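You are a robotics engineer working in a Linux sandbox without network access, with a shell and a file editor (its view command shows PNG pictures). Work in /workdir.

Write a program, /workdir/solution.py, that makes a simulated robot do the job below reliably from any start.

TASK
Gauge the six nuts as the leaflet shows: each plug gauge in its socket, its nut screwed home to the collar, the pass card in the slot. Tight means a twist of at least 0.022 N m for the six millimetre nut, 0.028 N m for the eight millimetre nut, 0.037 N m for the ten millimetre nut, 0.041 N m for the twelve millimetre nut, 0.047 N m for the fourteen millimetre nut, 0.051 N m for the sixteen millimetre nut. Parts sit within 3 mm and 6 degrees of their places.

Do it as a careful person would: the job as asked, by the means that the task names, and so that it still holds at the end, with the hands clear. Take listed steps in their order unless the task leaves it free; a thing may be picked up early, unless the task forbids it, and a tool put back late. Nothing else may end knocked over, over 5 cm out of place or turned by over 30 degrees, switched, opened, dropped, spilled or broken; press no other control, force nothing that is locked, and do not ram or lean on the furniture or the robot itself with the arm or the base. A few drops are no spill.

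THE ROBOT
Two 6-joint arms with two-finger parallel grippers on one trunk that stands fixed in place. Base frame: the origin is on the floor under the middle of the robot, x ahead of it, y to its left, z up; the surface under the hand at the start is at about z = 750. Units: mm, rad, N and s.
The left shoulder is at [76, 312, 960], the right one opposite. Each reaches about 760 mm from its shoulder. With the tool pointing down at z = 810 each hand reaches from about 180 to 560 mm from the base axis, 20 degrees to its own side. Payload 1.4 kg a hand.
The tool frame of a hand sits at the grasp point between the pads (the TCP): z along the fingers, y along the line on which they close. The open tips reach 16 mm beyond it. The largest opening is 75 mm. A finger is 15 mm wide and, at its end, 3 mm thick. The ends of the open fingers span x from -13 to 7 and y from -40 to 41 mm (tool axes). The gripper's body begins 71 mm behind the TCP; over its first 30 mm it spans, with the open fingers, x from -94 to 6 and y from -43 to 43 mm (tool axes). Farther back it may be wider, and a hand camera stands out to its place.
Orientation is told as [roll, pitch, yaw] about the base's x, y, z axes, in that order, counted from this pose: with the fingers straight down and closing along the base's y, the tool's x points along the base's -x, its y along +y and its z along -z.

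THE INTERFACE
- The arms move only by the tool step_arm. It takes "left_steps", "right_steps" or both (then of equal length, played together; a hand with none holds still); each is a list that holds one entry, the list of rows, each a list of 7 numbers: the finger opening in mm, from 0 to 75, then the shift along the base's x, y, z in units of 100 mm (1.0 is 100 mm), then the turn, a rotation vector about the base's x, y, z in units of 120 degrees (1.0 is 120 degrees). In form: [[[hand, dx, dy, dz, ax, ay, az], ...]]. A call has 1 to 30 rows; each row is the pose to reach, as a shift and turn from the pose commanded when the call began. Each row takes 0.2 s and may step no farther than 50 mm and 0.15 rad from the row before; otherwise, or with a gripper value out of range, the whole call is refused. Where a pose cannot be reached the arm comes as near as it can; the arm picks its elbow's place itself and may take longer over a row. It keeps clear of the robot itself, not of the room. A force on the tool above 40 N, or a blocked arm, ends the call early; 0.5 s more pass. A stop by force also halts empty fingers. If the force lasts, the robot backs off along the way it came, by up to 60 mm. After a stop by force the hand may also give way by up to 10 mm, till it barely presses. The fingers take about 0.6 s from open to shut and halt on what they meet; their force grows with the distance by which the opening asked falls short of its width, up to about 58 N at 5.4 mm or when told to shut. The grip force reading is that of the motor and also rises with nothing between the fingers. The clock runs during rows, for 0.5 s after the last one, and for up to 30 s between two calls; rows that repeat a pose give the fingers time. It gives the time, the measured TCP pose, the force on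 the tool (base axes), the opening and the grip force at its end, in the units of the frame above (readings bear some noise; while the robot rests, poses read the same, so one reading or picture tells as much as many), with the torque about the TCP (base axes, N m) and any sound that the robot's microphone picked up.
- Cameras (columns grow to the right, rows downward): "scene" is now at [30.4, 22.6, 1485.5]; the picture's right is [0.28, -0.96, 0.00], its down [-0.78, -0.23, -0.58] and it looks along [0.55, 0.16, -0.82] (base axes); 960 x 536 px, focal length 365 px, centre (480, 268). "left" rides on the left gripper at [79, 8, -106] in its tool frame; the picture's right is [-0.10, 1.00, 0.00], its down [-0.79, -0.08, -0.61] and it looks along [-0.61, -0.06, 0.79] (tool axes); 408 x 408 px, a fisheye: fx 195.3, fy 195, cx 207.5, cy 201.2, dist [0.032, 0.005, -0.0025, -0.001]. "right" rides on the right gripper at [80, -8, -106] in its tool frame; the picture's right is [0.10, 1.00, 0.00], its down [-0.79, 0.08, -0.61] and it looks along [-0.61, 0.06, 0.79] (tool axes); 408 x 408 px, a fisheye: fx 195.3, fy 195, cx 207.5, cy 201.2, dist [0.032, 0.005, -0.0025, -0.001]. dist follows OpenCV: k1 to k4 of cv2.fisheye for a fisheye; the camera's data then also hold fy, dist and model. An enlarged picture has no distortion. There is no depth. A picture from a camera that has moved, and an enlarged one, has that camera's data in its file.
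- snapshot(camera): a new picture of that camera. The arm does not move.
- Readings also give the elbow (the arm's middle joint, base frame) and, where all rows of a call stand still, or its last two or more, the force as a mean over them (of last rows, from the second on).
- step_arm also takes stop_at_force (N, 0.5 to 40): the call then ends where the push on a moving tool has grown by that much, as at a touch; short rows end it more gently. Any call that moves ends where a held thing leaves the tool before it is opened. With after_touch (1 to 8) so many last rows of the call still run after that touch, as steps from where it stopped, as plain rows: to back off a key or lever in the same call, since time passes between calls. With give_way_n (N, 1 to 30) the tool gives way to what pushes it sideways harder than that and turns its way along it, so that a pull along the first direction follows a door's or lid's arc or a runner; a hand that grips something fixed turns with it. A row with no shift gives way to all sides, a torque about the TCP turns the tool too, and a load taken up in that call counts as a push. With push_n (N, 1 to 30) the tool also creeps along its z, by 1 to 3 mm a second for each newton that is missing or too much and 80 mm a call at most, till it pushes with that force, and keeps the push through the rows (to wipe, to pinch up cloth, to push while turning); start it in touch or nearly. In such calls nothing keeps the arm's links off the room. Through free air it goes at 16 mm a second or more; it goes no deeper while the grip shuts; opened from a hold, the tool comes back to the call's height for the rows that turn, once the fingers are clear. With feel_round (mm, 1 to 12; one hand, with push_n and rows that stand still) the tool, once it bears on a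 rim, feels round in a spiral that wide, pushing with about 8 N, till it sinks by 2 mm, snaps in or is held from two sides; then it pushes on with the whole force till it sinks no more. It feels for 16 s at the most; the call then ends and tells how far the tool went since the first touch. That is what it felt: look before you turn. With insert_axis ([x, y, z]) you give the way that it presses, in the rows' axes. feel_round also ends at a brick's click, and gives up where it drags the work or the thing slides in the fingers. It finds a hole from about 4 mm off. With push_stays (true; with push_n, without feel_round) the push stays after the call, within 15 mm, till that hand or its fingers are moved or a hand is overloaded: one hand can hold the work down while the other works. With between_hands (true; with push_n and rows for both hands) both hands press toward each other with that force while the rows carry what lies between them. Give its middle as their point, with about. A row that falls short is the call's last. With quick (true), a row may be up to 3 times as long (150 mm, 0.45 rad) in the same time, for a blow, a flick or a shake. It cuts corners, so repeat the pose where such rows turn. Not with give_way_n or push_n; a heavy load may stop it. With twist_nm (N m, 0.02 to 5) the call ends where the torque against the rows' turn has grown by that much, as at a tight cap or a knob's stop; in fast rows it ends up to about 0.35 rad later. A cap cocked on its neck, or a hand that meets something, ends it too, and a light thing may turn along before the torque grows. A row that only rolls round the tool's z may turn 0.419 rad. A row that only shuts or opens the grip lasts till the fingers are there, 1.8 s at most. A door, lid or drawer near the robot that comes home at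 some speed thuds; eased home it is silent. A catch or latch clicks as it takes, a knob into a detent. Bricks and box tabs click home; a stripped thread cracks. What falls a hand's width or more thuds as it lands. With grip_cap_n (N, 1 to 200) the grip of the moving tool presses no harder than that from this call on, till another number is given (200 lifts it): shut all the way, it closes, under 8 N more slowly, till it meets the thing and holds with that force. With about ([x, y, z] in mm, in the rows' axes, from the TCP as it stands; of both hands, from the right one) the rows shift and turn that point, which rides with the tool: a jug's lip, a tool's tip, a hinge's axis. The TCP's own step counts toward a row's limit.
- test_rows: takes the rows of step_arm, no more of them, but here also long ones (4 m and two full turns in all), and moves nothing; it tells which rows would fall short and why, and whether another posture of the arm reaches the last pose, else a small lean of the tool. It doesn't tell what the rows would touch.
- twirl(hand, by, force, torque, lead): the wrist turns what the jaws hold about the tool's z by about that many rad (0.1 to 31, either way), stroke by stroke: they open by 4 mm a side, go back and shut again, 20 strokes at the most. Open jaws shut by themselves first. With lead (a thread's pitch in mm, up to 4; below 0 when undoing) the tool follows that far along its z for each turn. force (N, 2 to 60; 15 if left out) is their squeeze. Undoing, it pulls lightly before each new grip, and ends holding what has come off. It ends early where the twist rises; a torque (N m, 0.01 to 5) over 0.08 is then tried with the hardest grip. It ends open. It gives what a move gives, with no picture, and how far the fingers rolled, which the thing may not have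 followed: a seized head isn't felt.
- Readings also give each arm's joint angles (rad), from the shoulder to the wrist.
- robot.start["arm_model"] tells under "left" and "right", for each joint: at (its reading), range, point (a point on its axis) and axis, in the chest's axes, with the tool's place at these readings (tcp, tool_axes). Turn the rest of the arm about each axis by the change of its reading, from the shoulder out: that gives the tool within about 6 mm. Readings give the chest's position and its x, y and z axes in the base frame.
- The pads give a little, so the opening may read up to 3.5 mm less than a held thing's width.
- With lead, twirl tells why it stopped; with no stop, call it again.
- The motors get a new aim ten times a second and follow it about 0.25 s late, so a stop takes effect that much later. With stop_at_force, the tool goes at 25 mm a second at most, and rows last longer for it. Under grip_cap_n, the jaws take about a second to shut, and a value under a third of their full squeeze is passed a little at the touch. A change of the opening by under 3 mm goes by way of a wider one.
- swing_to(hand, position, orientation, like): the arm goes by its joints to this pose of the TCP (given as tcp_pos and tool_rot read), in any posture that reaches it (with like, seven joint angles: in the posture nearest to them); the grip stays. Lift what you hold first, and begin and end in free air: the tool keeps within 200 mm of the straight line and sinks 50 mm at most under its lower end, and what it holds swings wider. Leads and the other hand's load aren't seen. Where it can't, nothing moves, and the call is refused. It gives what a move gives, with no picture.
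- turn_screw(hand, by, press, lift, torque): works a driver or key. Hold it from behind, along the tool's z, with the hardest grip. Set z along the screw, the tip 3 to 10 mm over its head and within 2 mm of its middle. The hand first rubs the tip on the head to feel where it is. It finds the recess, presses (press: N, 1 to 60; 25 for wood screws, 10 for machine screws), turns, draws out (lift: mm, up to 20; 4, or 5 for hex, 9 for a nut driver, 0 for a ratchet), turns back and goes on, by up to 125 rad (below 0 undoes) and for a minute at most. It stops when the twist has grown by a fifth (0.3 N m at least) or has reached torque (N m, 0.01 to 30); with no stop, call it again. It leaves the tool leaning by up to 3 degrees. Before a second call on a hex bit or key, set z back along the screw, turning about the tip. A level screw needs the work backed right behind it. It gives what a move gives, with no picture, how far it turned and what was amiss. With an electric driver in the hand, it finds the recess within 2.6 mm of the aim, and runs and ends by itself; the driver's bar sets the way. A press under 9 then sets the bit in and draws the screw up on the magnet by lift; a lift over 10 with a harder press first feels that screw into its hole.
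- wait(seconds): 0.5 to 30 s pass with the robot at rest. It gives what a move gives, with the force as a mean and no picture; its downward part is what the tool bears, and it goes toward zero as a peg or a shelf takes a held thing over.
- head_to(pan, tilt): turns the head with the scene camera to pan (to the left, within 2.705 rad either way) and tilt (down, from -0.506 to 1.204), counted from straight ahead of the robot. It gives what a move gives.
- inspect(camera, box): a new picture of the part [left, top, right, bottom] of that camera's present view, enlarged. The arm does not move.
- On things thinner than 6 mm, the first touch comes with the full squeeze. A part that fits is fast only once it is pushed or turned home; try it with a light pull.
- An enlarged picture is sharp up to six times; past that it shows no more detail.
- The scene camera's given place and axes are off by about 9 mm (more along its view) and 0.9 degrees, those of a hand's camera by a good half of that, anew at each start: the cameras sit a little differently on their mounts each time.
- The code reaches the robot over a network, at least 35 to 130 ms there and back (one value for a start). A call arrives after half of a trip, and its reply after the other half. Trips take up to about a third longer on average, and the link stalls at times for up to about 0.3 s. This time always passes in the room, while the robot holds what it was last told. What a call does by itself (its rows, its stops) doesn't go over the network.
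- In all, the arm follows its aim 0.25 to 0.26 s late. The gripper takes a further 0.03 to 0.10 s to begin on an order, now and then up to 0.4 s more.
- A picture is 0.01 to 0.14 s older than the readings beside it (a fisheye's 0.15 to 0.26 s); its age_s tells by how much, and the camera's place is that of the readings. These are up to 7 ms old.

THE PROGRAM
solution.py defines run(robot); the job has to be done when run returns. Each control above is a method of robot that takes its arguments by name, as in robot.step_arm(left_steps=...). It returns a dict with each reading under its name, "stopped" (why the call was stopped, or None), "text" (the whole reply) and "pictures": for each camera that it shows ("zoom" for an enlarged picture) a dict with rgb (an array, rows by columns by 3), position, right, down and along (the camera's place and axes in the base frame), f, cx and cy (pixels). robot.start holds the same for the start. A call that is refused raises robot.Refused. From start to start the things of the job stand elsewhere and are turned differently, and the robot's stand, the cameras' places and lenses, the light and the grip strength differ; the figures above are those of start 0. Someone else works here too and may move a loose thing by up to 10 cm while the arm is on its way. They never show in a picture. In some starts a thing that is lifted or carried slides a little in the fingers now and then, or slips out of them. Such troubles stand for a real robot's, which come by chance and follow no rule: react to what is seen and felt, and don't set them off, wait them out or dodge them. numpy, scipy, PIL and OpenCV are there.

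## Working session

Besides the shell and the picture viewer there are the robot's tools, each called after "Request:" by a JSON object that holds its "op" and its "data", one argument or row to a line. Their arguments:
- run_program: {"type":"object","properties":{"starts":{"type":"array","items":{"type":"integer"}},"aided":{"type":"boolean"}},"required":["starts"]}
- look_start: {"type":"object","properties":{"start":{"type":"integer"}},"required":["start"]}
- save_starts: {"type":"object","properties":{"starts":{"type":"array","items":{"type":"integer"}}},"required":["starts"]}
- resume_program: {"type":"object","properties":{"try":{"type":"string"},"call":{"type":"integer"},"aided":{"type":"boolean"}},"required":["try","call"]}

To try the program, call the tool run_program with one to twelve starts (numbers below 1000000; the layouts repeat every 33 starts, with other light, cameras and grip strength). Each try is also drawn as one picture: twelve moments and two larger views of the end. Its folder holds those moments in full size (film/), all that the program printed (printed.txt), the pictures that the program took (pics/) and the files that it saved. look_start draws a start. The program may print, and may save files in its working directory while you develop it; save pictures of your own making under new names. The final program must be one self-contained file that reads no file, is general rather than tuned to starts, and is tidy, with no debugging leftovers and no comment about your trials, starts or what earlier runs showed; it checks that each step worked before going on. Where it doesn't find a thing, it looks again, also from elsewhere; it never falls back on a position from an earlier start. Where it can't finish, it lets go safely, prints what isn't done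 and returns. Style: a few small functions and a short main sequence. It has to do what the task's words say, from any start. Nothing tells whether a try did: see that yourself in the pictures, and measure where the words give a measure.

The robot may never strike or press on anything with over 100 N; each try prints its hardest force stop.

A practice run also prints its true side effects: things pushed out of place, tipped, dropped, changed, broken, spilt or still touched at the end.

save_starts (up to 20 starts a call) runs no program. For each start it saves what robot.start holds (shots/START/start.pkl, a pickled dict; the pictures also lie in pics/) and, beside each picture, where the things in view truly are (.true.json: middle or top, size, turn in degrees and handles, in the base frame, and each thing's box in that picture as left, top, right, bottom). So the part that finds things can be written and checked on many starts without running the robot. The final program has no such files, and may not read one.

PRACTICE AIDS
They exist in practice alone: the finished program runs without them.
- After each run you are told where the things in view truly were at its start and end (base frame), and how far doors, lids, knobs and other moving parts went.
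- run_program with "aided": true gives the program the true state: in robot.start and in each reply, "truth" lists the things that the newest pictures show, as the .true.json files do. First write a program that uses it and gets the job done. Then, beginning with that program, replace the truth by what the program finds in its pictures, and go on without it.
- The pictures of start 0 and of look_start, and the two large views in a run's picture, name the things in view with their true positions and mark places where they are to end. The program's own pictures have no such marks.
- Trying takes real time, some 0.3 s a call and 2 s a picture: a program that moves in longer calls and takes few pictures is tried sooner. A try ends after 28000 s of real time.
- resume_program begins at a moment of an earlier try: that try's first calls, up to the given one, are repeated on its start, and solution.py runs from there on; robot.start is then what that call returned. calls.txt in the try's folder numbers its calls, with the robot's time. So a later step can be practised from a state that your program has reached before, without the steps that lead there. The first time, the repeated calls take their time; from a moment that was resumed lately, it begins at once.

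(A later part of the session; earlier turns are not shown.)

Request:
{"op": "run_program", "data": {
  "starts": [297,298,299,300,302,303,306,307,310,313,314,329],
  "aided": true
}}

```text
start 297: the program ran to its end; ended at 479 s after 313 calls; force stops 0; side effects: none; picture: runs/033_start297/film.png
truly, at the start (base frame, mm): white plug gauge middle [509.0, 216.0, 793.0], turned -70.0 degrees; yellow plug gauge middle [406.0, 179.0, 794.0], turned -70.0 degrees; red plug gauge middle [458.0, 197.0, 795.0], turned -70.0 degrees; green plug gauge middle [490.0, 269.0, 795.0], turned -70.0 degrees; blue plug gauge middle [387.0, 231.0, 796.0], turned -70.0 degrees; purple plug gauge middle [439.0, 250.0, 796.0], turned -70.0 degrees; green pass card middle [347.0, 187.0, 787.0], turned -70.0 degrees; six millimetre nut middle [450.0, -294.0, 762.0], turned 41.0 degrees; eight millimetre nut middle [506.0, -230.0, 765.0], turned -105.0 degrees; ten millimetre nut middle [538.0, -240.0, 768.0], turned -87.0 degrees; twelve millimetre nut middle [429.0, -246.0, 771.0], turned -87.0 degrees; fourteen millimetre nut middle [494.0, -280.0, 774.0], turned -77.0 degrees; sixteen millimetre nut middle [541.0, -292.0, 777.0], turned -87.0 degrees; wooden gauge holder middle [425.0, 215.0, 763.0], turned -70.0 degrees; first off tray middle [485.0, -269.0, 758.0], turned -87.0 degrees
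truly, at the end (base frame, mm): white plug gauge middle [509.0, 216.0, 793.0], turned -70.0 degrees; yellow plug gauge middle [406.0, 179.0, 794.0], turned -71.0 degrees; red plug gauge middle [458.0, 197.0, 795.0], turned -70.0 degrees; green plug gauge middle [490.0, 269.0, 795.0], turned -70.0 degrees; blue plug gauge middle [526.0, 35.0, 797.0], turned -30.0 degrees; purple plug gauge middle [439.0, 250.0, 796.0], turned -70.0 degrees; green pass card middle [347.0, 187.0, 787.0], turned -70.0 degrees; six millimetre nut middle [450.0, -294.0, 762.0], turned 41.0 degrees; eight millimetre nut middle [506.0, -230.0, 765.0], turned -105.0 degrees; ten millimetre nut middle [540.0, -237.0, 768.0], turned -79.0 degrees; twelve millimetre nut middle [429.0, -246.0, 771.0], turned -87.0 degrees; fourteen millimetre nut middle [529.0, -271.0, 764.0], turned -59.0 degrees; sixteen millimetre nut middle [542.0, -293.0, 777.0], turned -88.0 degrees; small open cardboard box middle [503.0, -543.0, 867.0], turned 90.0 degrees; wooden gauge holder middle [425.0, 215.0, 763.0], turned -70.0 degrees; first off tray middle [485.0, -269.0, 758.0], turned -87.0 degrees
47 dropped M14 gauge
47 Mishap: the M14 gauge was not found
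235 done M14 gauge
258 dropped M14 nut
258 Mishap: the M14 nut was not found
269 Mishap: there is no room to move the M14 nut
280 Mishap: there is no room to move the M14 nut
291 Mishap: there is no room to move the M14 nut
302 Mishap: there is no room to move the M14 nut
313 Mishap: there is no room to move the M14 nut
313 STOP gave up at the M14 nut
calls 313 real 933

start 298: the program ran to its end; ended at 615 s after 458 calls; force stops 0; side effects: none; picture: runs/033_start298/film.png
truly, at the start (base frame, mm): white plug gauge middle [471.0, 26.0, 793.0], turned -75.0 degrees; yellow plug gauge middle [365.0, -3.0, 794.0], turned -75.0 degrees; red plug gauge middle [418.0, 11.0, 795.0], turned -75.0 degrees; green plug gauge middle [457.0, 80.0, 795.0], turned -75.0 degrees; blue plug gauge middle [350.0, 51.0, 796.0], turned -75.0 degrees; purple plug gauge middle [404.0, 66.0, 796.0], turned -75.0 degrees; green pass card middle [307.0, 11.0, 787.0], turned -75.0 degrees; six millimetre nut middle [356.0, -481.0, 762.0], turned -135.0 degrees; eight millimetre nut middle [403.0, -368.0, 765.0], turned -177.0 degrees; ten millimetre nut middle [452.0, -361.0, 768.0], turned 85.0 degrees; twelve millimetre nut middle [342.0, -411.0, 771.0], turned -64.0 degrees; fourteen millimetre nut middle [414.0, -434.0, 774.0], turned -64.0 degrees; sixteen millimetre nut middle [460.0, -409.0, 777.0], turned 33.0 degrees; first off tray middle [403.0, -410.0, 758.0], turned -64.0 degrees; small open cardboard box middle [503.0, -693.0, 867.0], turned 90.0 degrees; wooden gauge holder middle [387.0, 32.0, 763.0], turned -75.0 degrees
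truly, at the end (base frame, mm): white plug gauge middle [466.0, -60.0, 795.0], turned -89.0 degrees; yellow plug gauge middle [394.0, -14.0, 782.0], turned 90.0 degrees; red plug gauge middle [466.0, -170.0, 796.0], turned -91.0 degrees; green plug gauge middle [526.0, -60.0, 796.0], turned -91.0 degrees; blue plug gauge middle [526.0, -115.0, 797.0], turned -90.0 degrees; purple plug gauge middle [526.0, -170.0, 797.0], turned -90.0 degrees; green pass card middle [307.0, 11.0, 787.0], turned -75.0 degrees; six millimetre nut middle [356.0, -481.0, 762.0], turned -135.0 degrees; eight millimetre nut middle [403.0, -368.0, 765.0], turned -177.0 degrees; ten millimetre nut middle [452.0, -361.0, 768.0], turned 85.0 degrees; twelve millimetre nut middle [342.0, -411.0, 771.0], turned -64.0 degrees; fourteen millimetre nut middle [414.0, -434.0, 774.0], turned -64.0 degrees; sixteen millimetre nut middle [460.0, -409.0, 777.0], turned 33.0 degrees; first off tray middle [403.0, -410.0, 758.0], turned -64.0 degrees; small open cardboard box middle [503.0, -693.0, 867.0], turned 90.0 degrees
47 dropped M8 gauge
47 Mishap: the M8 gauge was not found
54 Mishap: there is no room to move the M8 gauge
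113 done M16 gauge
113 Mishap: there is no room to move the M8 gauge
128 Mishap: there is no room to move the M8 gauge
190 done M14 gauge
190 Mishap: there is no room to move the M8 gauge
205 Mishap: there is no room to move the M8 gauge
265 done M12 gauge
265 Mishap: there is no room to move the M8 gauge
281 Mishap: there is no room to move the M8 gauge
338 done M10 gauge
340 Mishap: there is no room to move the M8 gauge
347 Mishap: there is no room to move the M8 gauge
412 done M6 gauge
412 Mishap: there is no room to move the M8 gauge
428 Mishap: there is no room to move the M8 gauge
436 Mishap: there is no room to move the M8 gauge
444 Mishap: there is no room to move the M8 gauge
451 Mishap: there is no room to move the M8 gauge
458 Mishap: there is no room to move the M8 gauge
458 STOP gave up at the M8 gauge
calls 458 real 1117

start 299: the program ran to its end; ended at 463 s after 330 calls; force stops 0; side effects: none; picture: runs/033_start299/film.png
truly, at the start (base frame, mm): white plug gauge middle [561.0, 125.0, 793.0], turned -87.0 degrees; yellow plug gauge middle [451.0, 118.0, 794.0], turned -87.0 degrees; red plug gauge middle [506.0, 122.0, 795.0], turned -87.0 degrees; green plug gauge middle [558.0, 181.0, 795.0], turned -87.0 degrees; blue plug gauge middle [448.0, 174.0, 796.0], turned -87.0 degrees; purple plug gauge middle [503.0, 178.0, 796.0], turned -87.0 degrees; green pass card middle [398.0, 143.0, 787.0], turned -87.0 degrees; six millimetre nut middle [317.0, -388.0, 762.0], turned 162.0 degrees; eight millimetre nut middle [392.0, -322.0, 765.0], turned 109.0 degrees; ten millimetre nut middle [442.0, -298.0, 768.0], turned 38.0 degrees; twelve millimetre nut middle [323.0, -340.0, 771.0], turned 149.0 degrees;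 fourteen millimetre nut middle [351.0, -378.0, 774.0], turned -95.0 degrees; sixteen millimetre nut middle [434.0, -343.0, 777.0], turned -77.0 degrees; first off tray middle [374.0, -330.0, 758.0], turned -77.0 degrees; wooden gauge holder middle [480.0, 148.0, 763.0], turned -87.0 degrees; leaflet middle [717.0, -179.0, 883.0], turned -90.0 degrees
truly, at the end (base frame, mm): white plug gauge middle [561.0, 125.0, 793.0], turned -87.0 degrees; yellow plug gauge middle [451.0, 118.0, 794.0], turned -87.0 degrees; red plug gauge middle [466.0, -120.0, 796.0], turned 91.0 degrees; green plug gauge middle [558.0, 181.0, 795.0], turned -87.0 degrees; blue plug gauge middle [448.0, 175.0, 796.0], turned -85.0 degrees; purple plug gauge middle [526.0, -120.0, 797.0], turned -30.0 degrees; green pass card middle [398.0, 143.0, 787.0], turned -87.0 degrees; six millimetre nut middle [317.0, -388.0, 762.0], turned 162.0 degrees; eight millimetre nut middle [392.0, -322.0, 765.0], turned 109.0 degrees; ten millimetre nut middle [439.0, -301.0, 768.0], turned 38.0 degrees; twelve millimetre nut middle [323.0, -340.0, 771.0], turned 149.0 degrees; fourteen millimetre nut middle [352.0, -378.0, 774.0], turned -95.0 degrees; sixteen millimetre nut middle [434.0, -343.0, 777.0], turned -77.0 degrees; first off tray middle [374.0, -330.0, 758.0], turned -77.0 degrees; small open cardboard box middle [503.0, -643.0, 867.0], turned 90.0 degrees
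48 dropped M10 gauge
48 Mishap: the M10 gauge was not found
55 Mishap: the M10 gauge was not found
113 done M16 gauge
120 Mishap: the M10 gauge is not where it was
305 done M10 gauge
322 STOP the right arm fell short (stopped in row 1 (right hand): the held thing left the tool; the commanded pose is now the measured one)
calls 330 real 731

start 300: the program ran to its end; ended at 634 s after 487 calls; force stops 0; side effects: none; picture: runs/033_start300/film.png
truly, at the start (base frame, mm): white plug gauge middle [520.0, 124.0, 793.0], turned -77.0 degrees; yellow plug gauge middle [413.0, 99.0, 794.0], turned -77.0 degrees; red plug gauge middle [467.0, 111.0, 795.0], turned -77.0 degrees; green plug gauge middle [507.0, 178.0, 795.0], turned -77.0 degrees; blue plug gauge middle [400.0, 153.0, 796.0], turned -77.0 degrees; purple plug gauge middle [454.0, 166.0, 796.0], turned -77.0 degrees; green pass card middle [356.0, 114.0, 787.0], turned -77.0 degrees; six millimetre nut middle [318.0, -448.0, 762.0], turned -78.0 degrees; eight millimetre nut middle [361.0, -386.0, 765.0], turned -78.0 degrees; ten millimetre nut middle [432.0, -365.0, 768.0], turned -105.0 degrees; twelve millimetre nut middle [307.0, -398.0, 771.0], turned -78.0 degrees; fourteen millimetre nut middle [372.0, -437.0, 774.0], turned -78.0 degrees; sixteen millimetre nut middle [426.0, -426.0, 777.0], turned -78.0 degrees; first off tray middle [367.0, -412.0, 758.0], turned -78.0 degrees; leaflet middle [636.0, -216.0, 883.0], turned -91.0 degrees; wooden gauge holder middle [436.0, 133.0, 763.0], turned -77.0 degrees
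truly, at the end (base frame, mm): white plug gauge middle [416.0, -60.0, 795.0], turned -90.0 degrees; yellow plug gauge middle [416.0, -115.0, 795.0], turned -91.0 degrees; red plug gauge middle [416.0, -170.0, 796.0], turned -91.0 degrees; green plug gauge middle [494.0, 225.0, 772.0], turned 44.0 degrees; blue plug gauge middle [476.0, -115.0, 797.0], turned -90.0 degrees; purple plug gauge middle [476.0, -170.0, 797.0], turned -30.0 degrees; green pass card middle [356.0, 114.0, 787.0], turned -77.0 degrees; six millimetre nut middle [318.0, -448.0, 762.0], turned -78.0 degrees; eight millimetre nut middle [361.0, -386.0, 765.0], turned -78.0 degrees; ten millimetre nut middle [432.0, -365.0, 768.0], turned -105.0 degrees; twelve millimetre nut middle [307.0, -398.0, 771.0], turned -78.0 degrees; fourteen millimetre nut middle [372.0, -437.0, 774.0], turned -78.0 degrees; sixteen millimetre nut middle [426.0, -426.0, 777.0], turned -78.0 degrees; first off tray middle [367.0, -412.0, 758.0], turned -78.0 degrees; small open cardboard box middle [453.0, -693.0, 867.0], turned 90.0 degrees
47 dropped M12 gauge
47 Mishap: the M12 gauge was not found
54 Mishap: the M12 gauge was not found
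118 done M16 gauge
118 Mishap: the M12 gauge was not found
134 Mishap: the M12 gauge was not found
190 done M14 gauge
190 Mishap: the M12 gauge was not found
206 Mishap: the M12 gauge was not found
264 done M10 gauge
264 Mishap: the M12 gauge was not found
280 Mishap: the M12 gauge was not found
344 done M8 gauge
344 Mishap: the M12 gauge was not found
360 Mishap: the M12 gauge was not found
431 done M6 gauge
431 Mishap: the M12 gauge was not found
447 Mishap: the M12 gauge was not found
455 Mishap: the M12 gauge was not found
462 Mishap: the M12 gauge was not found
475 Mishap: the M12 gauge is not where it was
487 Mishap: the M12 gauge was not found
487 STOP gave up at the M12 gauge
calls 487 real 1124

start 302: the program ran to its end; ended at 604 s after 467 calls; force stops 0; side effects: none; picture: runs/033_start302/film.png
truly, at the start (base frame, mm): white plug gauge middle [547.0, 146.0, 793.0], turned -67.0 degrees; yellow plug gauge middle [445.0, 103.0, 794.0], turned -67.0 degrees; red plug gauge middle [496.0, 124.0, 795.0], turned -67.0 degrees; green plug gauge middle [525.0, 197.0, 795.0], turned -67.0 degrees; blue plug gauge middle [424.0, 155.0, 796.0], turned -67.0 degrees; purple plug gauge middle [474.0, 176.0, 796.0], turned -67.0 degrees; green pass card middle [387.0, 109.0, 787.0], turned -67.0 degrees; six millimetre nut middle [455.0, -305.0, 762.0], turned -100.0 degrees; eight millimetre nut middle [503.0, -270.0, 765.0], turned -98.0 degrees; ten millimetre nut middle [533.0, -267.0, 768.0], turned -9.0 degrees; twelve millimetre nut middle [450.0, -250.0, 771.0], turned 27.0 degrees; fourteen millimetre nut middle [509.0, -314.0, 774.0], turned -100.0 degrees; sixteen millimetre nut middle [564.0, -324.0, 777.0], turned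 -100.0 degrees; small open cardboard box middle [553.0, -593.0, 867.0], turned 90.0 degrees; first off tray middle [514.0, -289.0, 758.0], turned -100.0 degrees; wooden gauge holder middle [462.0, 140.0, 763.0], turned -67.0 degrees
truly, at the end (base frame, mm): white plug gauge middle [516.0, 41.0, 795.0], turned -90.0 degrees; yellow plug gauge middle [516.0, -15.0, 795.0], turned -90.0 degrees; red plug gauge middle [526.0, 100.0, 759.0], turned -60.0 degrees; green plug gauge middle [576.0, 40.0, 796.0], turned -89.0 degrees; blue plug gauge middle [576.0, -15.0, 797.0], turned -90.0 degrees; purple plug gauge middle [576.0, -70.0, 797.0], turned -30.0 degrees; green pass card middle [386.0, 109.0, 787.0], turned -67.0 degrees; six millimetre nut middle [455.0, -305.0, 762.0], turned -100.0 degrees; eight millimetre nut middle [503.0, -270.0, 765.0], turned -98.0 degrees; ten millimetre nut middle [533.0, -267.0, 768.0], turned -9.0 degrees; twelve millimetre nut middle [450.0, -250.0, 771.0], turned 27.0 degrees; fourteen millimetre nut middle [509.0, -314.0, 774.0], turned -100.0 degrees; sixteen millimetre nut middle [564.0, -324.0, 777.0], turned -100.0 degrees; small open cardboard box middle [553.0, -593.0, 867.0], turned 90.0 degrees; first off tray middle [514.0, -289.0, 758.0], turned -100.0 degrees
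45 dropped M10 gauge
45 Mishap: the M10 gauge was not found
53 Mishap: the M10 gauge was not found
111 done M16 gauge
111 Mishap: the M10 gauge was not found
128 Mishap: the M10 gauge was not found
196 done M14 gauge
196 Mishap: the M10 gauge was not found
213 Mishap: the M10 gauge was not found
271 done M12 gauge
271 Mishap: the M10 gauge was not found
288 Mishap: the M10 gauge was not found
346 done M8 gauge
346 Mishap: the M10 gauge was not found
363 Mishap: the M10 gauge was not found
420 done M6 gauge
420 Mishap: the M10 gauge was not found
436 Mishap: the M10 gauge was not found
443 Mishap: the M10 gauge was not found
451 Mishap: there is no room to move the M10 gauge
459 Mishap: the M10 gauge was not found
467 Mishap: the M10 gauge was not found
467 STOP gave up at the M10 gauge
calls 467 real 1174

start 303: the program ran to its end; ended at 584 s after 376 calls; force stops 0; side effects: none; picture: runs/033_start303/film.png
truly, at the start (base frame, mm): white plug gauge middle [551.0, 44.0, 793.0], turned -101.0 degrees; yellow plug gauge middle [443.0, 65.0, 794.0], turned -101.0 degrees; red plug gauge middle [497.0, 54.0, 795.0], turned -101.0 degrees; green plug gauge middle [562.0, 99.0, 795.0], turned -101.0 degrees; blue plug gauge middle [454.0, 120.0, 796.0], turned -101.0 degrees; purple plug gauge middle [508.0, 109.0, 796.0], turned -101.0 degrees; green pass card middle [397.0, 102.0, 787.0], turned -101.0 degrees; six millimetre nut middle [438.0, -411.0, 762.0], turned 105.0 degrees; eight millimetre nut middle [518.0, -382.0, 765.0], turned -126.0 degrees; ten millimetre nut middle [563.0, -415.0, 768.0], turned -126.0 degrees; twelve millimetre nut middle [446.0, -359.0, 771.0], turned -61.0 degrees; fourteen millimetre nut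 middle [488.0, -424.0, 774.0], turned -126.0 degrees; sixteen millimetre nut middle [532.0, -457.0, 777.0], turned -126.0 degrees; first off tray middle [503.0, -403.0, 758.0], turned -126.0 degrees; small open cardboard box middle [553.0, -693.0, 867.0], turned 90.0 degrees; wooden gauge holder middle [478.0, 86.0, 763.0], turned -101.0 degrees
truly, at the end (base frame, mm): white plug gauge middle [516.0, -60.0, 795.0], turned 90.0 degrees; yellow plug gauge middle [443.0, 65.0, 794.0], turned -101.0 degrees; red plug gauge middle [497.0, 54.0, 795.0], turned -101.0 degrees; green plug gauge middle [562.0, 99.0, 795.0], turned -101.0 degrees; blue plug gauge middle [454.0, 120.0, 796.0], turned -101.0 degrees; purple plug gauge middle [508.0, 109.0, 796.0], turned -101.0 degrees; green pass card middle [397.0, 102.0, 787.0], turned -101.0 degrees; six millimetre nut middle [398.0, -139.0, 755.0], turned -94.0 degrees; eight millimetre nut middle [518.0, -382.0, 765.0], turned -126.0 degrees; ten millimetre nut middle [563.0, -415.0, 768.0], turned -126.0 degrees; twelve millimetre nut middle [446.0, -359.0, 771.0], turned -61.0 degrees; fourteen millimetre nut middle [488.0, -424.0, 774.0], turned -126.0 degrees; sixteen millimetre nut middle [532.0, -457.0, 777.0], turned -126.0 degrees; first off tray middle [503.0, -403.0, 758.0], turned -126.0 degrees
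52 dropped M6 gauge
52 Mishap: the M6 gauge was not found
172 done M6 gauge
194 dropped M6 nut
194 Mishap: the M6 nut was not found
265 Mishap: the M6 nut is not where it was
294 Mishap: the M6 nut is not where it was
319 Mishap: the M6 nut is not where it was
348 Mishap: the M6 nut is not where it was
372 Mishap: the M6 nut is not where it was
372 STOP gave up at the M6 nut
calls 376 real 956

start 306: the program ran to its end; ended at 487 s after 324 calls; force stops 0; side effects: none; picture: runs/033_start306/film.png
truly, at the start (base frame, mm): white plug gauge middle [594.0, 161.0, 793.0], turned -120.0 degrees; yellow plug gauge middle [499.0, 216.0, 794.0], turned -120.0 degrees; red plug gauge middle [547.0, 189.0, 795.0], turned -120.0 degrees; green plug gauge middle [622.0, 209.0, 795.0], turned -120.0 degrees; blue plug gauge middle [527.0, 265.0, 796.0], turned -120.0 degrees; purple plug gauge middle [575.0, 237.0, 796.0], turned -120.0 degrees; green pass card middle [468.0, 267.0, 787.0], turned -120.0 degrees; six millimetre nut middle [420.0, -234.0, 762.0], turned -100.0 degrees; eight millimetre nut middle [483.0, -193.0, 765.0], turned -100.0 degrees; ten millimetre nut middle [537.0, -203.0, 768.0], turned -100.0 degrees; twelve millimetre nut middle [416.0, -181.0, 771.0], turned 129.0 degrees; fourteen millimetre nut middle [474.0, -244.0, 774.0], turned -100.0 degrees; sixteen millimetre nut middle [544.0, -249.0, 777.0], turned 18.0 degrees; small open cardboard box middle [553.0, -543.0, 867.0], turned 90.0 degrees; first off tray middle [478.0, -219.0, 758.0], turned -100.0 degrees
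truly, at the end (base frame, mm): white plug gauge middle [587.0, 167.0, 793.0], turned -117.0 degrees; yellow plug gauge middle [489.0, 217.0, 794.0], turned -117.0 degrees; red plug gauge middle [538.0, 192.0, 795.0], turned -117.0 degrees; green plug gauge middle [613.0, 216.0, 795.0], turned -117.0 degrees; blue plug gauge middle [576.0, 35.0, 797.0], turned -150.0 degrees; purple plug gauge middle [576.0, -20.0, 797.0], turned 91.0 degrees; green pass card middle [455.0, 267.0, 787.0], turned -117.0 degrees; six millimetre nut middle [420.0, -235.0, 762.0], turned -100.0 degrees; eight millimetre nut middle [484.0, -193.0, 765.0], turned -100.0 degrees; ten millimetre nut middle [538.0, -203.0, 768.0], turned -100.0 degrees; twelve millimetre nut middle [417.0, -181.0, 771.0], turned 130.0 degrees; fourteen millimetre nut middle [470.0, -246.0, 774.0], turned -102.0 degrees; sixteen millimetre nut middle [497.0, -233.0, 765.0], turned 36.0 degrees; small open cardboard box middle [553.0, -543.0, 867.0], turned 90.0 degrees
50 dropped M16 gauge
50 Mishap: the M16 gauge was not found
57 Mishap: the M16 gauge was not found
112 done M14 gauge
112 Mishap: the M16 gauge was not found
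248 done M16 gauge
271 dropped M16 nut
271 Mishap: the M16 nut was not found
282 Mishap: there is no room to move the M16 nut
293 Mishap: there is no room to move the M16 nut
304 Mishap: there is no room to move the M16 nut
314 Mishap: there is no room to move the M16 nut
324 Mishap: there is no room to move the M16 nut
324 STOP gave up at the M16 nut
calls 324 real 948

start 307: the program ran to its end; ended at 356 s after 237 calls; force stops 0; side effects: none; picture: runs/033_start307/film.png
truly, at the start (base frame, mm): white plug gauge middle [513.0, 31.0, 793.0], turned -104.0 degrees; yellow plug gauge middle [406.0, 58.0, 794.0], turned -104.0 degrees; red plug gauge middle [460.0, 44.0, 795.0], turned -104.0 degrees; green plug gauge middle [527.0, 85.0, 795.0], turned -104.0 degrees; blue plug gauge middle [420.0, 112.0, 796.0], turned -104.0 degrees; purple plug gauge middle [474.0, 99.0, 796.0], turned -104.0 degrees; green pass card middle [363.0, 98.0, 787.0], turned -104.0 degrees; eight millimetre nut middle [561.0, -353.0, 765.0], turned 166.0 degrees; ten millimetre nut middle [589.0, -368.0, 768.0], turned -100.0 degrees; twelve millimetre nut middle [486.0, -365.0, 771.0], turned -86.0 degrees; fourteen millimetre nut middle [530.0, -395.0, 774.0], turned 72.0 degrees; sixteen millimetre nut middle [579.0, -419.0, 777.0], turned -100.0 degrees; small open cardboard box middle [553.0, -693.0, 867.0], turned 90.0 degrees; first off tray middle [530.0, -383.0, 758.0], turned -100.0 degrees; wooden gauge holder middle [442.0, 78.0, 763.0], turned -104.0 degrees
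truly, at the end (base frame, mm): white plug gauge middle [513.0, 31.0, 793.0], turned -104.0 degrees; yellow plug gauge middle [516.0, -115.0, 795.0], turned -90.0 degrees; red plug gauge middle [460.0, 44.0, 795.0], turned -104.0 degrees; green plug gauge middle [527.0, 85.0, 795.0], turned -104.0 degrees; blue plug gauge middle [420.0, 112.0, 796.0], turned -104.0 degrees; purple plug gauge middle [474.0, 99.0, 796.0], turned -104.0 degrees; green pass card middle [363.0, 98.0, 787.0], turned -104.0 degrees; six millimetre nut middle [540.0, -434.0, 762.0], turned 54.0 degrees; eight millimetre nut middle [565.0, -390.0, 760.0], turned -169.0 degrees; ten millimetre nut middle [589.0, -368.0, 768.0], turned -100.0 degrees; twelve millimetre nut middle [486.0, -365.0, 771.0], turned -86.0 degrees; fourteen millimetre nut middle [530.0, -395.0, 774.0], turned 72.0 degrees; sixteen millimetre nut middle [579.0, -419.0, 777.0], turned -100.0 degrees; first off tray middle [530.0, -383.0, 758.0], turned -100.0 degrees; small open cardboard box middle [553.0, -693.0, 867.0], turned 90.0 degrees
48 dropped M8 gauge
48 Mishap: the M8 gauge was not found
162 done M8 gauge
184 dropped M8 nut
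184 Mishap: the M8 nut was not found
195 Mishap: there is no room to move the M8 nut
205 Mishap: there is no room to move the M8 nut
215 Mishap: there is no room to move the M8 nut
226 Mishap: there is no room to move the M8 nut
237 Mishap: there is no room to move the M8 nut
237 STOP gave up at the M8 nut
calls 237 real 691

start 310: the program ran to its end; ended at 651 s after 443 calls; force stops 0; side effects: none; picture: runs/033_start310/film.png
truly, at the start (base frame, mm): white plug gauge middle [518.0, 252.0, 793.0], turned -60.0 degrees; yellow plug gauge middle [423.0, 197.0, 794.0], turned -60.0 degrees; red plug gauge middle [471.0, 224.0, 795.0], turned -60.0 degrees; green plug gauge middle [490.0, 301.0, 795.0], turned -60.0 degrees; blue plug gauge middle [395.0, 245.0, 796.0], turned -60.0 degrees; purple plug gauge middle [442.0, 273.0, 796.0], turned -60.0 degrees; green pass card middle [364.0, 194.0, 787.0], turned -60.0 degrees; six millimetre nut middle [410.0, -240.0, 762.0], turned -112.0 degrees; eight millimetre nut middle [496.0, -241.0, 765.0], turned -150.0 degrees; ten millimetre nut middle [531.0, -233.0, 768.0], turned -112.0 degrees; twelve millimetre nut middle [430.0, -191.0, 771.0], turned -112.0 degrees; fourteen millimetre nut middle [445.0, -253.0, 774.0], turned 170.0 degrees; sixteen millimetre nut middle [501.0, -289.0, 777.0], turned 141.0 degrees; small open cardboard box middle [503.0, -543.0, 867.0], turned 90.0 degrees; wooden gauge holder middle [435.0, 236.0, 763.0], turned -60.0 degrees; first off tray middle [471.0, -236.0, 758.0], turned -112.0 degrees
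truly, at the end (base frame, mm): white plug gauge middle [466.0, 90.0, 795.0], turned 149.0 degrees; yellow plug gauge middle [423.0, 197.0, 794.0], turned -60.0 degrees; red plug gauge middle [471.0, 224.0, 795.0], turned -60.0 degrees; green plug gauge middle [490.0, 301.0, 795.0], turned -60.0 degrees; blue plug gauge middle [395.0, 245.0, 796.0], turned -60.0 degrees; purple plug gauge middle [442.0, 273.0, 796.0], turned -60.0 degrees; green pass card middle [364.0, 194.0, 787.0], turned -60.0 degrees; six millimetre nut middle [348.0, 7.0, 755.0], turned -89.0 degrees; eight millimetre nut middle [495.0, -241.0, 765.0], turned -150.0 degrees; ten millimetre nut middle [531.0, -233.0, 768.0], turned -112.0 degrees; twelve millimetre nut middle [429.0, -192.0, 771.0], turned -112.0 degrees; fourteen millimetre nut middle [445.0, -253.0, 774.0], turned 170.0 degrees; sixteen millimetre nut middle [501.0, -289.0, 777.0], turned 141.0 degrees; small open cardboard box middle [503.0, -543.0, 867.0], turned 90.0 degrees; wooden gauge holder middle [435.0, 236.0, 763.0], turned -60.0 degrees; first off tray middle [470.0, -237.0, 758.0], turned -112.0 degrees
44 dropped M6 gauge
44 Mishap: the M6 gauge was not found
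222 done M6 gauge
247 dropped M6 nut
247 Mishap: the M6 nut was not found
329 Mishap: the M6 nut is not where it was
354 Mishap: the M6 nut is not where it was
380 Mishap: the M6 nut is not where it was
405 Mishap: the M6 nut is not where it was
434 Mishap: the M6 nut is not where it was
434 STOP gave up at the M6 nut
calls 443 real 1080

start 313: the program ran to its end; ended at 512 s after 370 calls; force stops 0; side effects: none; picture: runs/033_start313/film.png
truly, at the start (base frame, mm): white plug gauge middle [541.0, 127.0, 793.0], turned -107.0 degrees; yellow plug gauge middle [436.0, 159.0, 794.0], turned -107.0 degrees; red plug gauge middle [488.0, 143.0, 795.0], turned -107.0 degrees; green plug gauge middle [557.0, 181.0, 795.0], turned -107.0 degrees; blue plug gauge middle [452.0, 213.0, 796.0], turned -107.0 degrees; purple plug gauge middle [505.0, 197.0, 796.0], turned -107.0 degrees; green pass card middle [394.0, 201.0, 787.0], turned -107.0 degrees; six millimetre nut middle [375.0, -368.0, 762.0], turned 13.0 degrees; eight millimetre nut middle [420.0, -321.0, 765.0], turned -82.0 degrees; ten millimetre nut middle [492.0, -312.0, 768.0], turned 8.0 degrees; twelve millimetre nut middle [380.0, -318.0, 771.0], turned 64.0 degrees; fourteen millimetre nut middle [418.0, -388.0, 774.0], turned -27.0 degrees; sixteen millimetre nut middle [482.0, -364.0, 777.0], turned -82.0 degrees; first off tray middle [423.0, -347.0, 758.0], turned -82.0 degrees; wooden gauge holder middle [473.0, 177.0, 763.0], turned -107.0 degrees
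truly, at the end (base frame, mm): white plug gauge middle [541.0, 127.0, 793.0], turned -107.0 degrees; yellow plug gauge middle [436.0, 159.0, 794.0], turned -107.0 degrees; red plug gauge middle [488.0, 143.0, 795.0], turned -107.0 degrees; green plug gauge middle [557.0, 181.0, 795.0], turned -107.0 degrees; blue plug gauge middle [576.0, -65.0, 797.0], turned -31.0 degrees; purple plug gauge middle [505.0, 197.0, 796.0], turned -107.0 degrees; green pass card middle [392.0, 201.0, 787.0], turned -107.0 degrees; six millimetre nut middle [375.0, -368.0, 762.0], turned 13.0 degrees; eight millimetre nut middle [420.0, -321.0, 765.0], turned -82.0 degrees; ten millimetre nut middle [492.0, -312.0, 768.0], turned 8.0 degrees; twelve millimetre nut middle [380.0, -318.0, 771.0], turned 64.0 degrees; fourteen millimetre nut middle [576.0, -65.0, 857.0], turned -61.0 degrees; sixteen millimetre nut middle [484.0, -360.0, 777.0], turned -74.0 degrees; first off tray middle [424.0, -347.0, 758.0], turned -82.0 degrees; small open cardboard box middle [553.0, -643.0, 867.0], turned 90.0 degrees
46 dropped M14 gauge
46 Mishap: the M14 gauge was not found
218 done M14 gauge
241 dropped M14 nut
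241 Mishap: the M14 nut was not found
365 done M14 nut
calls 370 real 847

start 314: the program ran to its end; ended at 625 s after 473 calls; force stops 0; side effects: none; picture: runs/033_start314/film.png
truly, at the start (base frame, mm): white plug gauge middle [573.0, 78.0, 793.0], turned -123.0 degrees; yellow plug gauge middle [481.0, 139.0, 794.0], turned -123.0 degrees; red plug gauge middle [527.0, 109.0, 795.0], turned -123.0 degrees; green plug gauge middle [604.0, 125.0, 795.0], turned -123.0 degrees; blue plug gauge middle [512.0, 186.0, 796.0], turned -123.0 degrees; purple plug gauge middle [558.0, 155.0, 796.0], turned -123.0 degrees; green pass card middle [453.0, 191.0, 787.0], turned -123.0 degrees; six millimetre nut middle [458.0, -402.0, 762.0], turned 20.0 degrees; eight millimetre nut middle [484.0, -349.0, 765.0], turned -33.0 degrees; ten millimetre nut middle [533.0, -290.0, 768.0], turned -57.0 degrees; twelve millimetre nut middle [441.0, -351.0, 771.0], turned -57.0 degrees; fourteen millimetre nut middle [509.0, -385.0, 774.0], turned -168.0 degrees; sixteen millimetre nut middle [572.0, -328.0, 777.0], turned -95.0 degrees; small open cardboard box middle [553.0, -643.0, 867.0], turned 90.0 degrees; first off tray middle [501.0, -342.0, 758.0], turned -57.0 degrees; wooden gauge holder middle [522.0, 146.0, 763.0], turned -123.0 degrees
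truly, at the end (base frame, mm): white plug gauge middle [516.0, -10.0, 795.0], turned -149.0 degrees; yellow plug gauge middle [516.0, -65.0, 795.0], turned -149.0 degrees; red plug gauge middle [516.0, -120.0, 796.0], turned -151.0 degrees; green plug gauge middle [621.0, 163.0, 776.0], turned 138.0 degrees; blue plug gauge middle [576.0, -65.0, 797.0], turned -149.0 degrees; purple plug gauge middle [576.0, -120.0, 797.0], turned 150.0 degrees; green pass card middle [453.0, 191.0, 787.0], turned -123.0 degrees; six millimetre nut middle [458.0, -402.0, 762.0], turned 20.0 degrees; eight millimetre nut middle [484.0, -349.0, 765.0], turned -33.0 degrees; ten millimetre nut middle [533.0, -290.0, 768.0], turned -57.0 degrees; twelve millimetre nut middle [441.0, -351.0, 771.0], turned -57.0 degrees; fourteen millimetre nut middle [509.0, -385.0, 774.0], turned -168.0 degrees; sixteen millimetre nut middle [572.0, -328.0, 777.0], turned -95.0 degrees; small open cardboard box middle [553.0, -643.0, 867.0], turned 90.0 degrees; first off tray middle [501.0, -342.0, 758.0], turned -57.0 degrees
49 dropped M12 gauge
49 Mishap: the M12 gauge was not found
56 Mishap: the M12 gauge was not found
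130 done M16 gauge
130 Mishap: the M12 gauge was not found
146 Mishap: the M12 gauge was not found
200 done M14 gauge
200 Mishap: the M12 gauge was not found
215 Mishap: the M12 gauge was not found
279 done M10 gauge
279 Mishap: the M12 gauge was not found
295 Mishap: the M12 gauge was not found
355 done M8 gauge
355 Mishap: the M12 gauge was not found
371 Mishap: the M12 gauge was not found
430 done M6 gauge
430 Mishap: the M12 gauge was not found
445 Mishap: the M12 gauge was not found
452 Mishap: the M12 gauge was not found
459 Mishap: the M12 gauge was not found
466 Mishap: the M12 gauge was not found
473 Mishap: the M12 gauge was not found
473 STOP gave up at the M12 gauge
calls 473 real 1098

start 329: the program ran to its end; ended at 283 s after 194 calls; force stops 0; side effects: none; picture: runs/033_start329/film.png
truly, at the start (base frame, mm): white plug gauge middle [488.0, 233.0, 793.0], turned -80.0 degrees; yellow plug gauge middle [380.0, 213.0, 794.0], turned -80.0 degrees; red plug gauge middle [434.0, 223.0, 795.0], turned -80.0 degrees; green plug gauge middle [478.0, 288.0, 795.0], turned -80.0 degrees; blue plug gauge middle [370.0, 268.0, 796.0], turned -80.0 degrees; purple plug gauge middle [424.0, 278.0, 796.0], turned -80.0 degrees; green pass card middle [323.0, 231.0, 787.0], turned -80.0 degrees; six millimetre nut middle [416.0, -252.0, 762.0], turned -53.0 degrees; eight millimetre nut middle [406.0, -182.0, 765.0], turned 57.0 degrees; ten millimetre nut middle [443.0, -145.0, 768.0], turned 140.0 degrees; twelve millimetre nut middle [385.0, -210.0, 771.0], turned -53.0 degrees; fourteen millimetre nut middle [460.0, -219.0, 774.0], turned -53.0 degrees; sixteen millimetre nut middle [504.0, -186.0, 777.0], turned -53.0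 degrees; wooden gauge holder middle [404.0, 246.0, 763.0], turned -80.0 degrees; first off tray middle [445.0, -198.0, 758.0], turned -53.0 degrees; leaflet middle [712.0, 79.0, 883.0], turned -89.0 degrees
truly, at the end (base frame, mm): white plug gauge middle [488.0, 233.0, 793.0], turned -80.0 degrees; yellow plug gauge middle [466.0, 85.0, 795.0], turned 90.0 degrees; red plug gauge middle [434.0, 223.0, 795.0], turned -80.0 degrees; green plug gauge middle [478.0, 288.0, 795.0], turned -80.0 degrees; blue plug gauge middle [370.0, 268.0, 796.0], turned -80.0 degrees; purple plug gauge middle [424.0, 278.0, 796.0], turned -80.0 degrees; green pass card middle [322.0, 231.0, 787.0], turned -80.0 degrees; six millimetre nut middle [416.0, -252.0, 762.0], turned -53.0 degrees; eight millimetre nut middle [473.0, -176.0, 765.0], turned 54.0 degrees; ten millimetre nut middle [443.0, -145.0, 768.0], turned 140.0 degrees; twelve millimetre nut middle [385.0, -210.0, 771.0], turned -53.0 degrees; fourteen millimetre nut middle [460.0, -219.0, 774.0], turned -53.0 degrees; sixteen millimetre nut middle [504.0, -186.0, 777.0], turned -53.0 degrees; small open cardboard box middle [503.0, -493.0, 867.0], turned 90.0 degrees; wooden gauge holder middle [404.0, 246.0, 763.0], turned -80.0 degrees
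46 dropped M8 gauge
46 Mishap: the M8 gauge was not found
171 done M8 gauge
186 STOP the M8 nut is not where it was
calls 194 real 479
```

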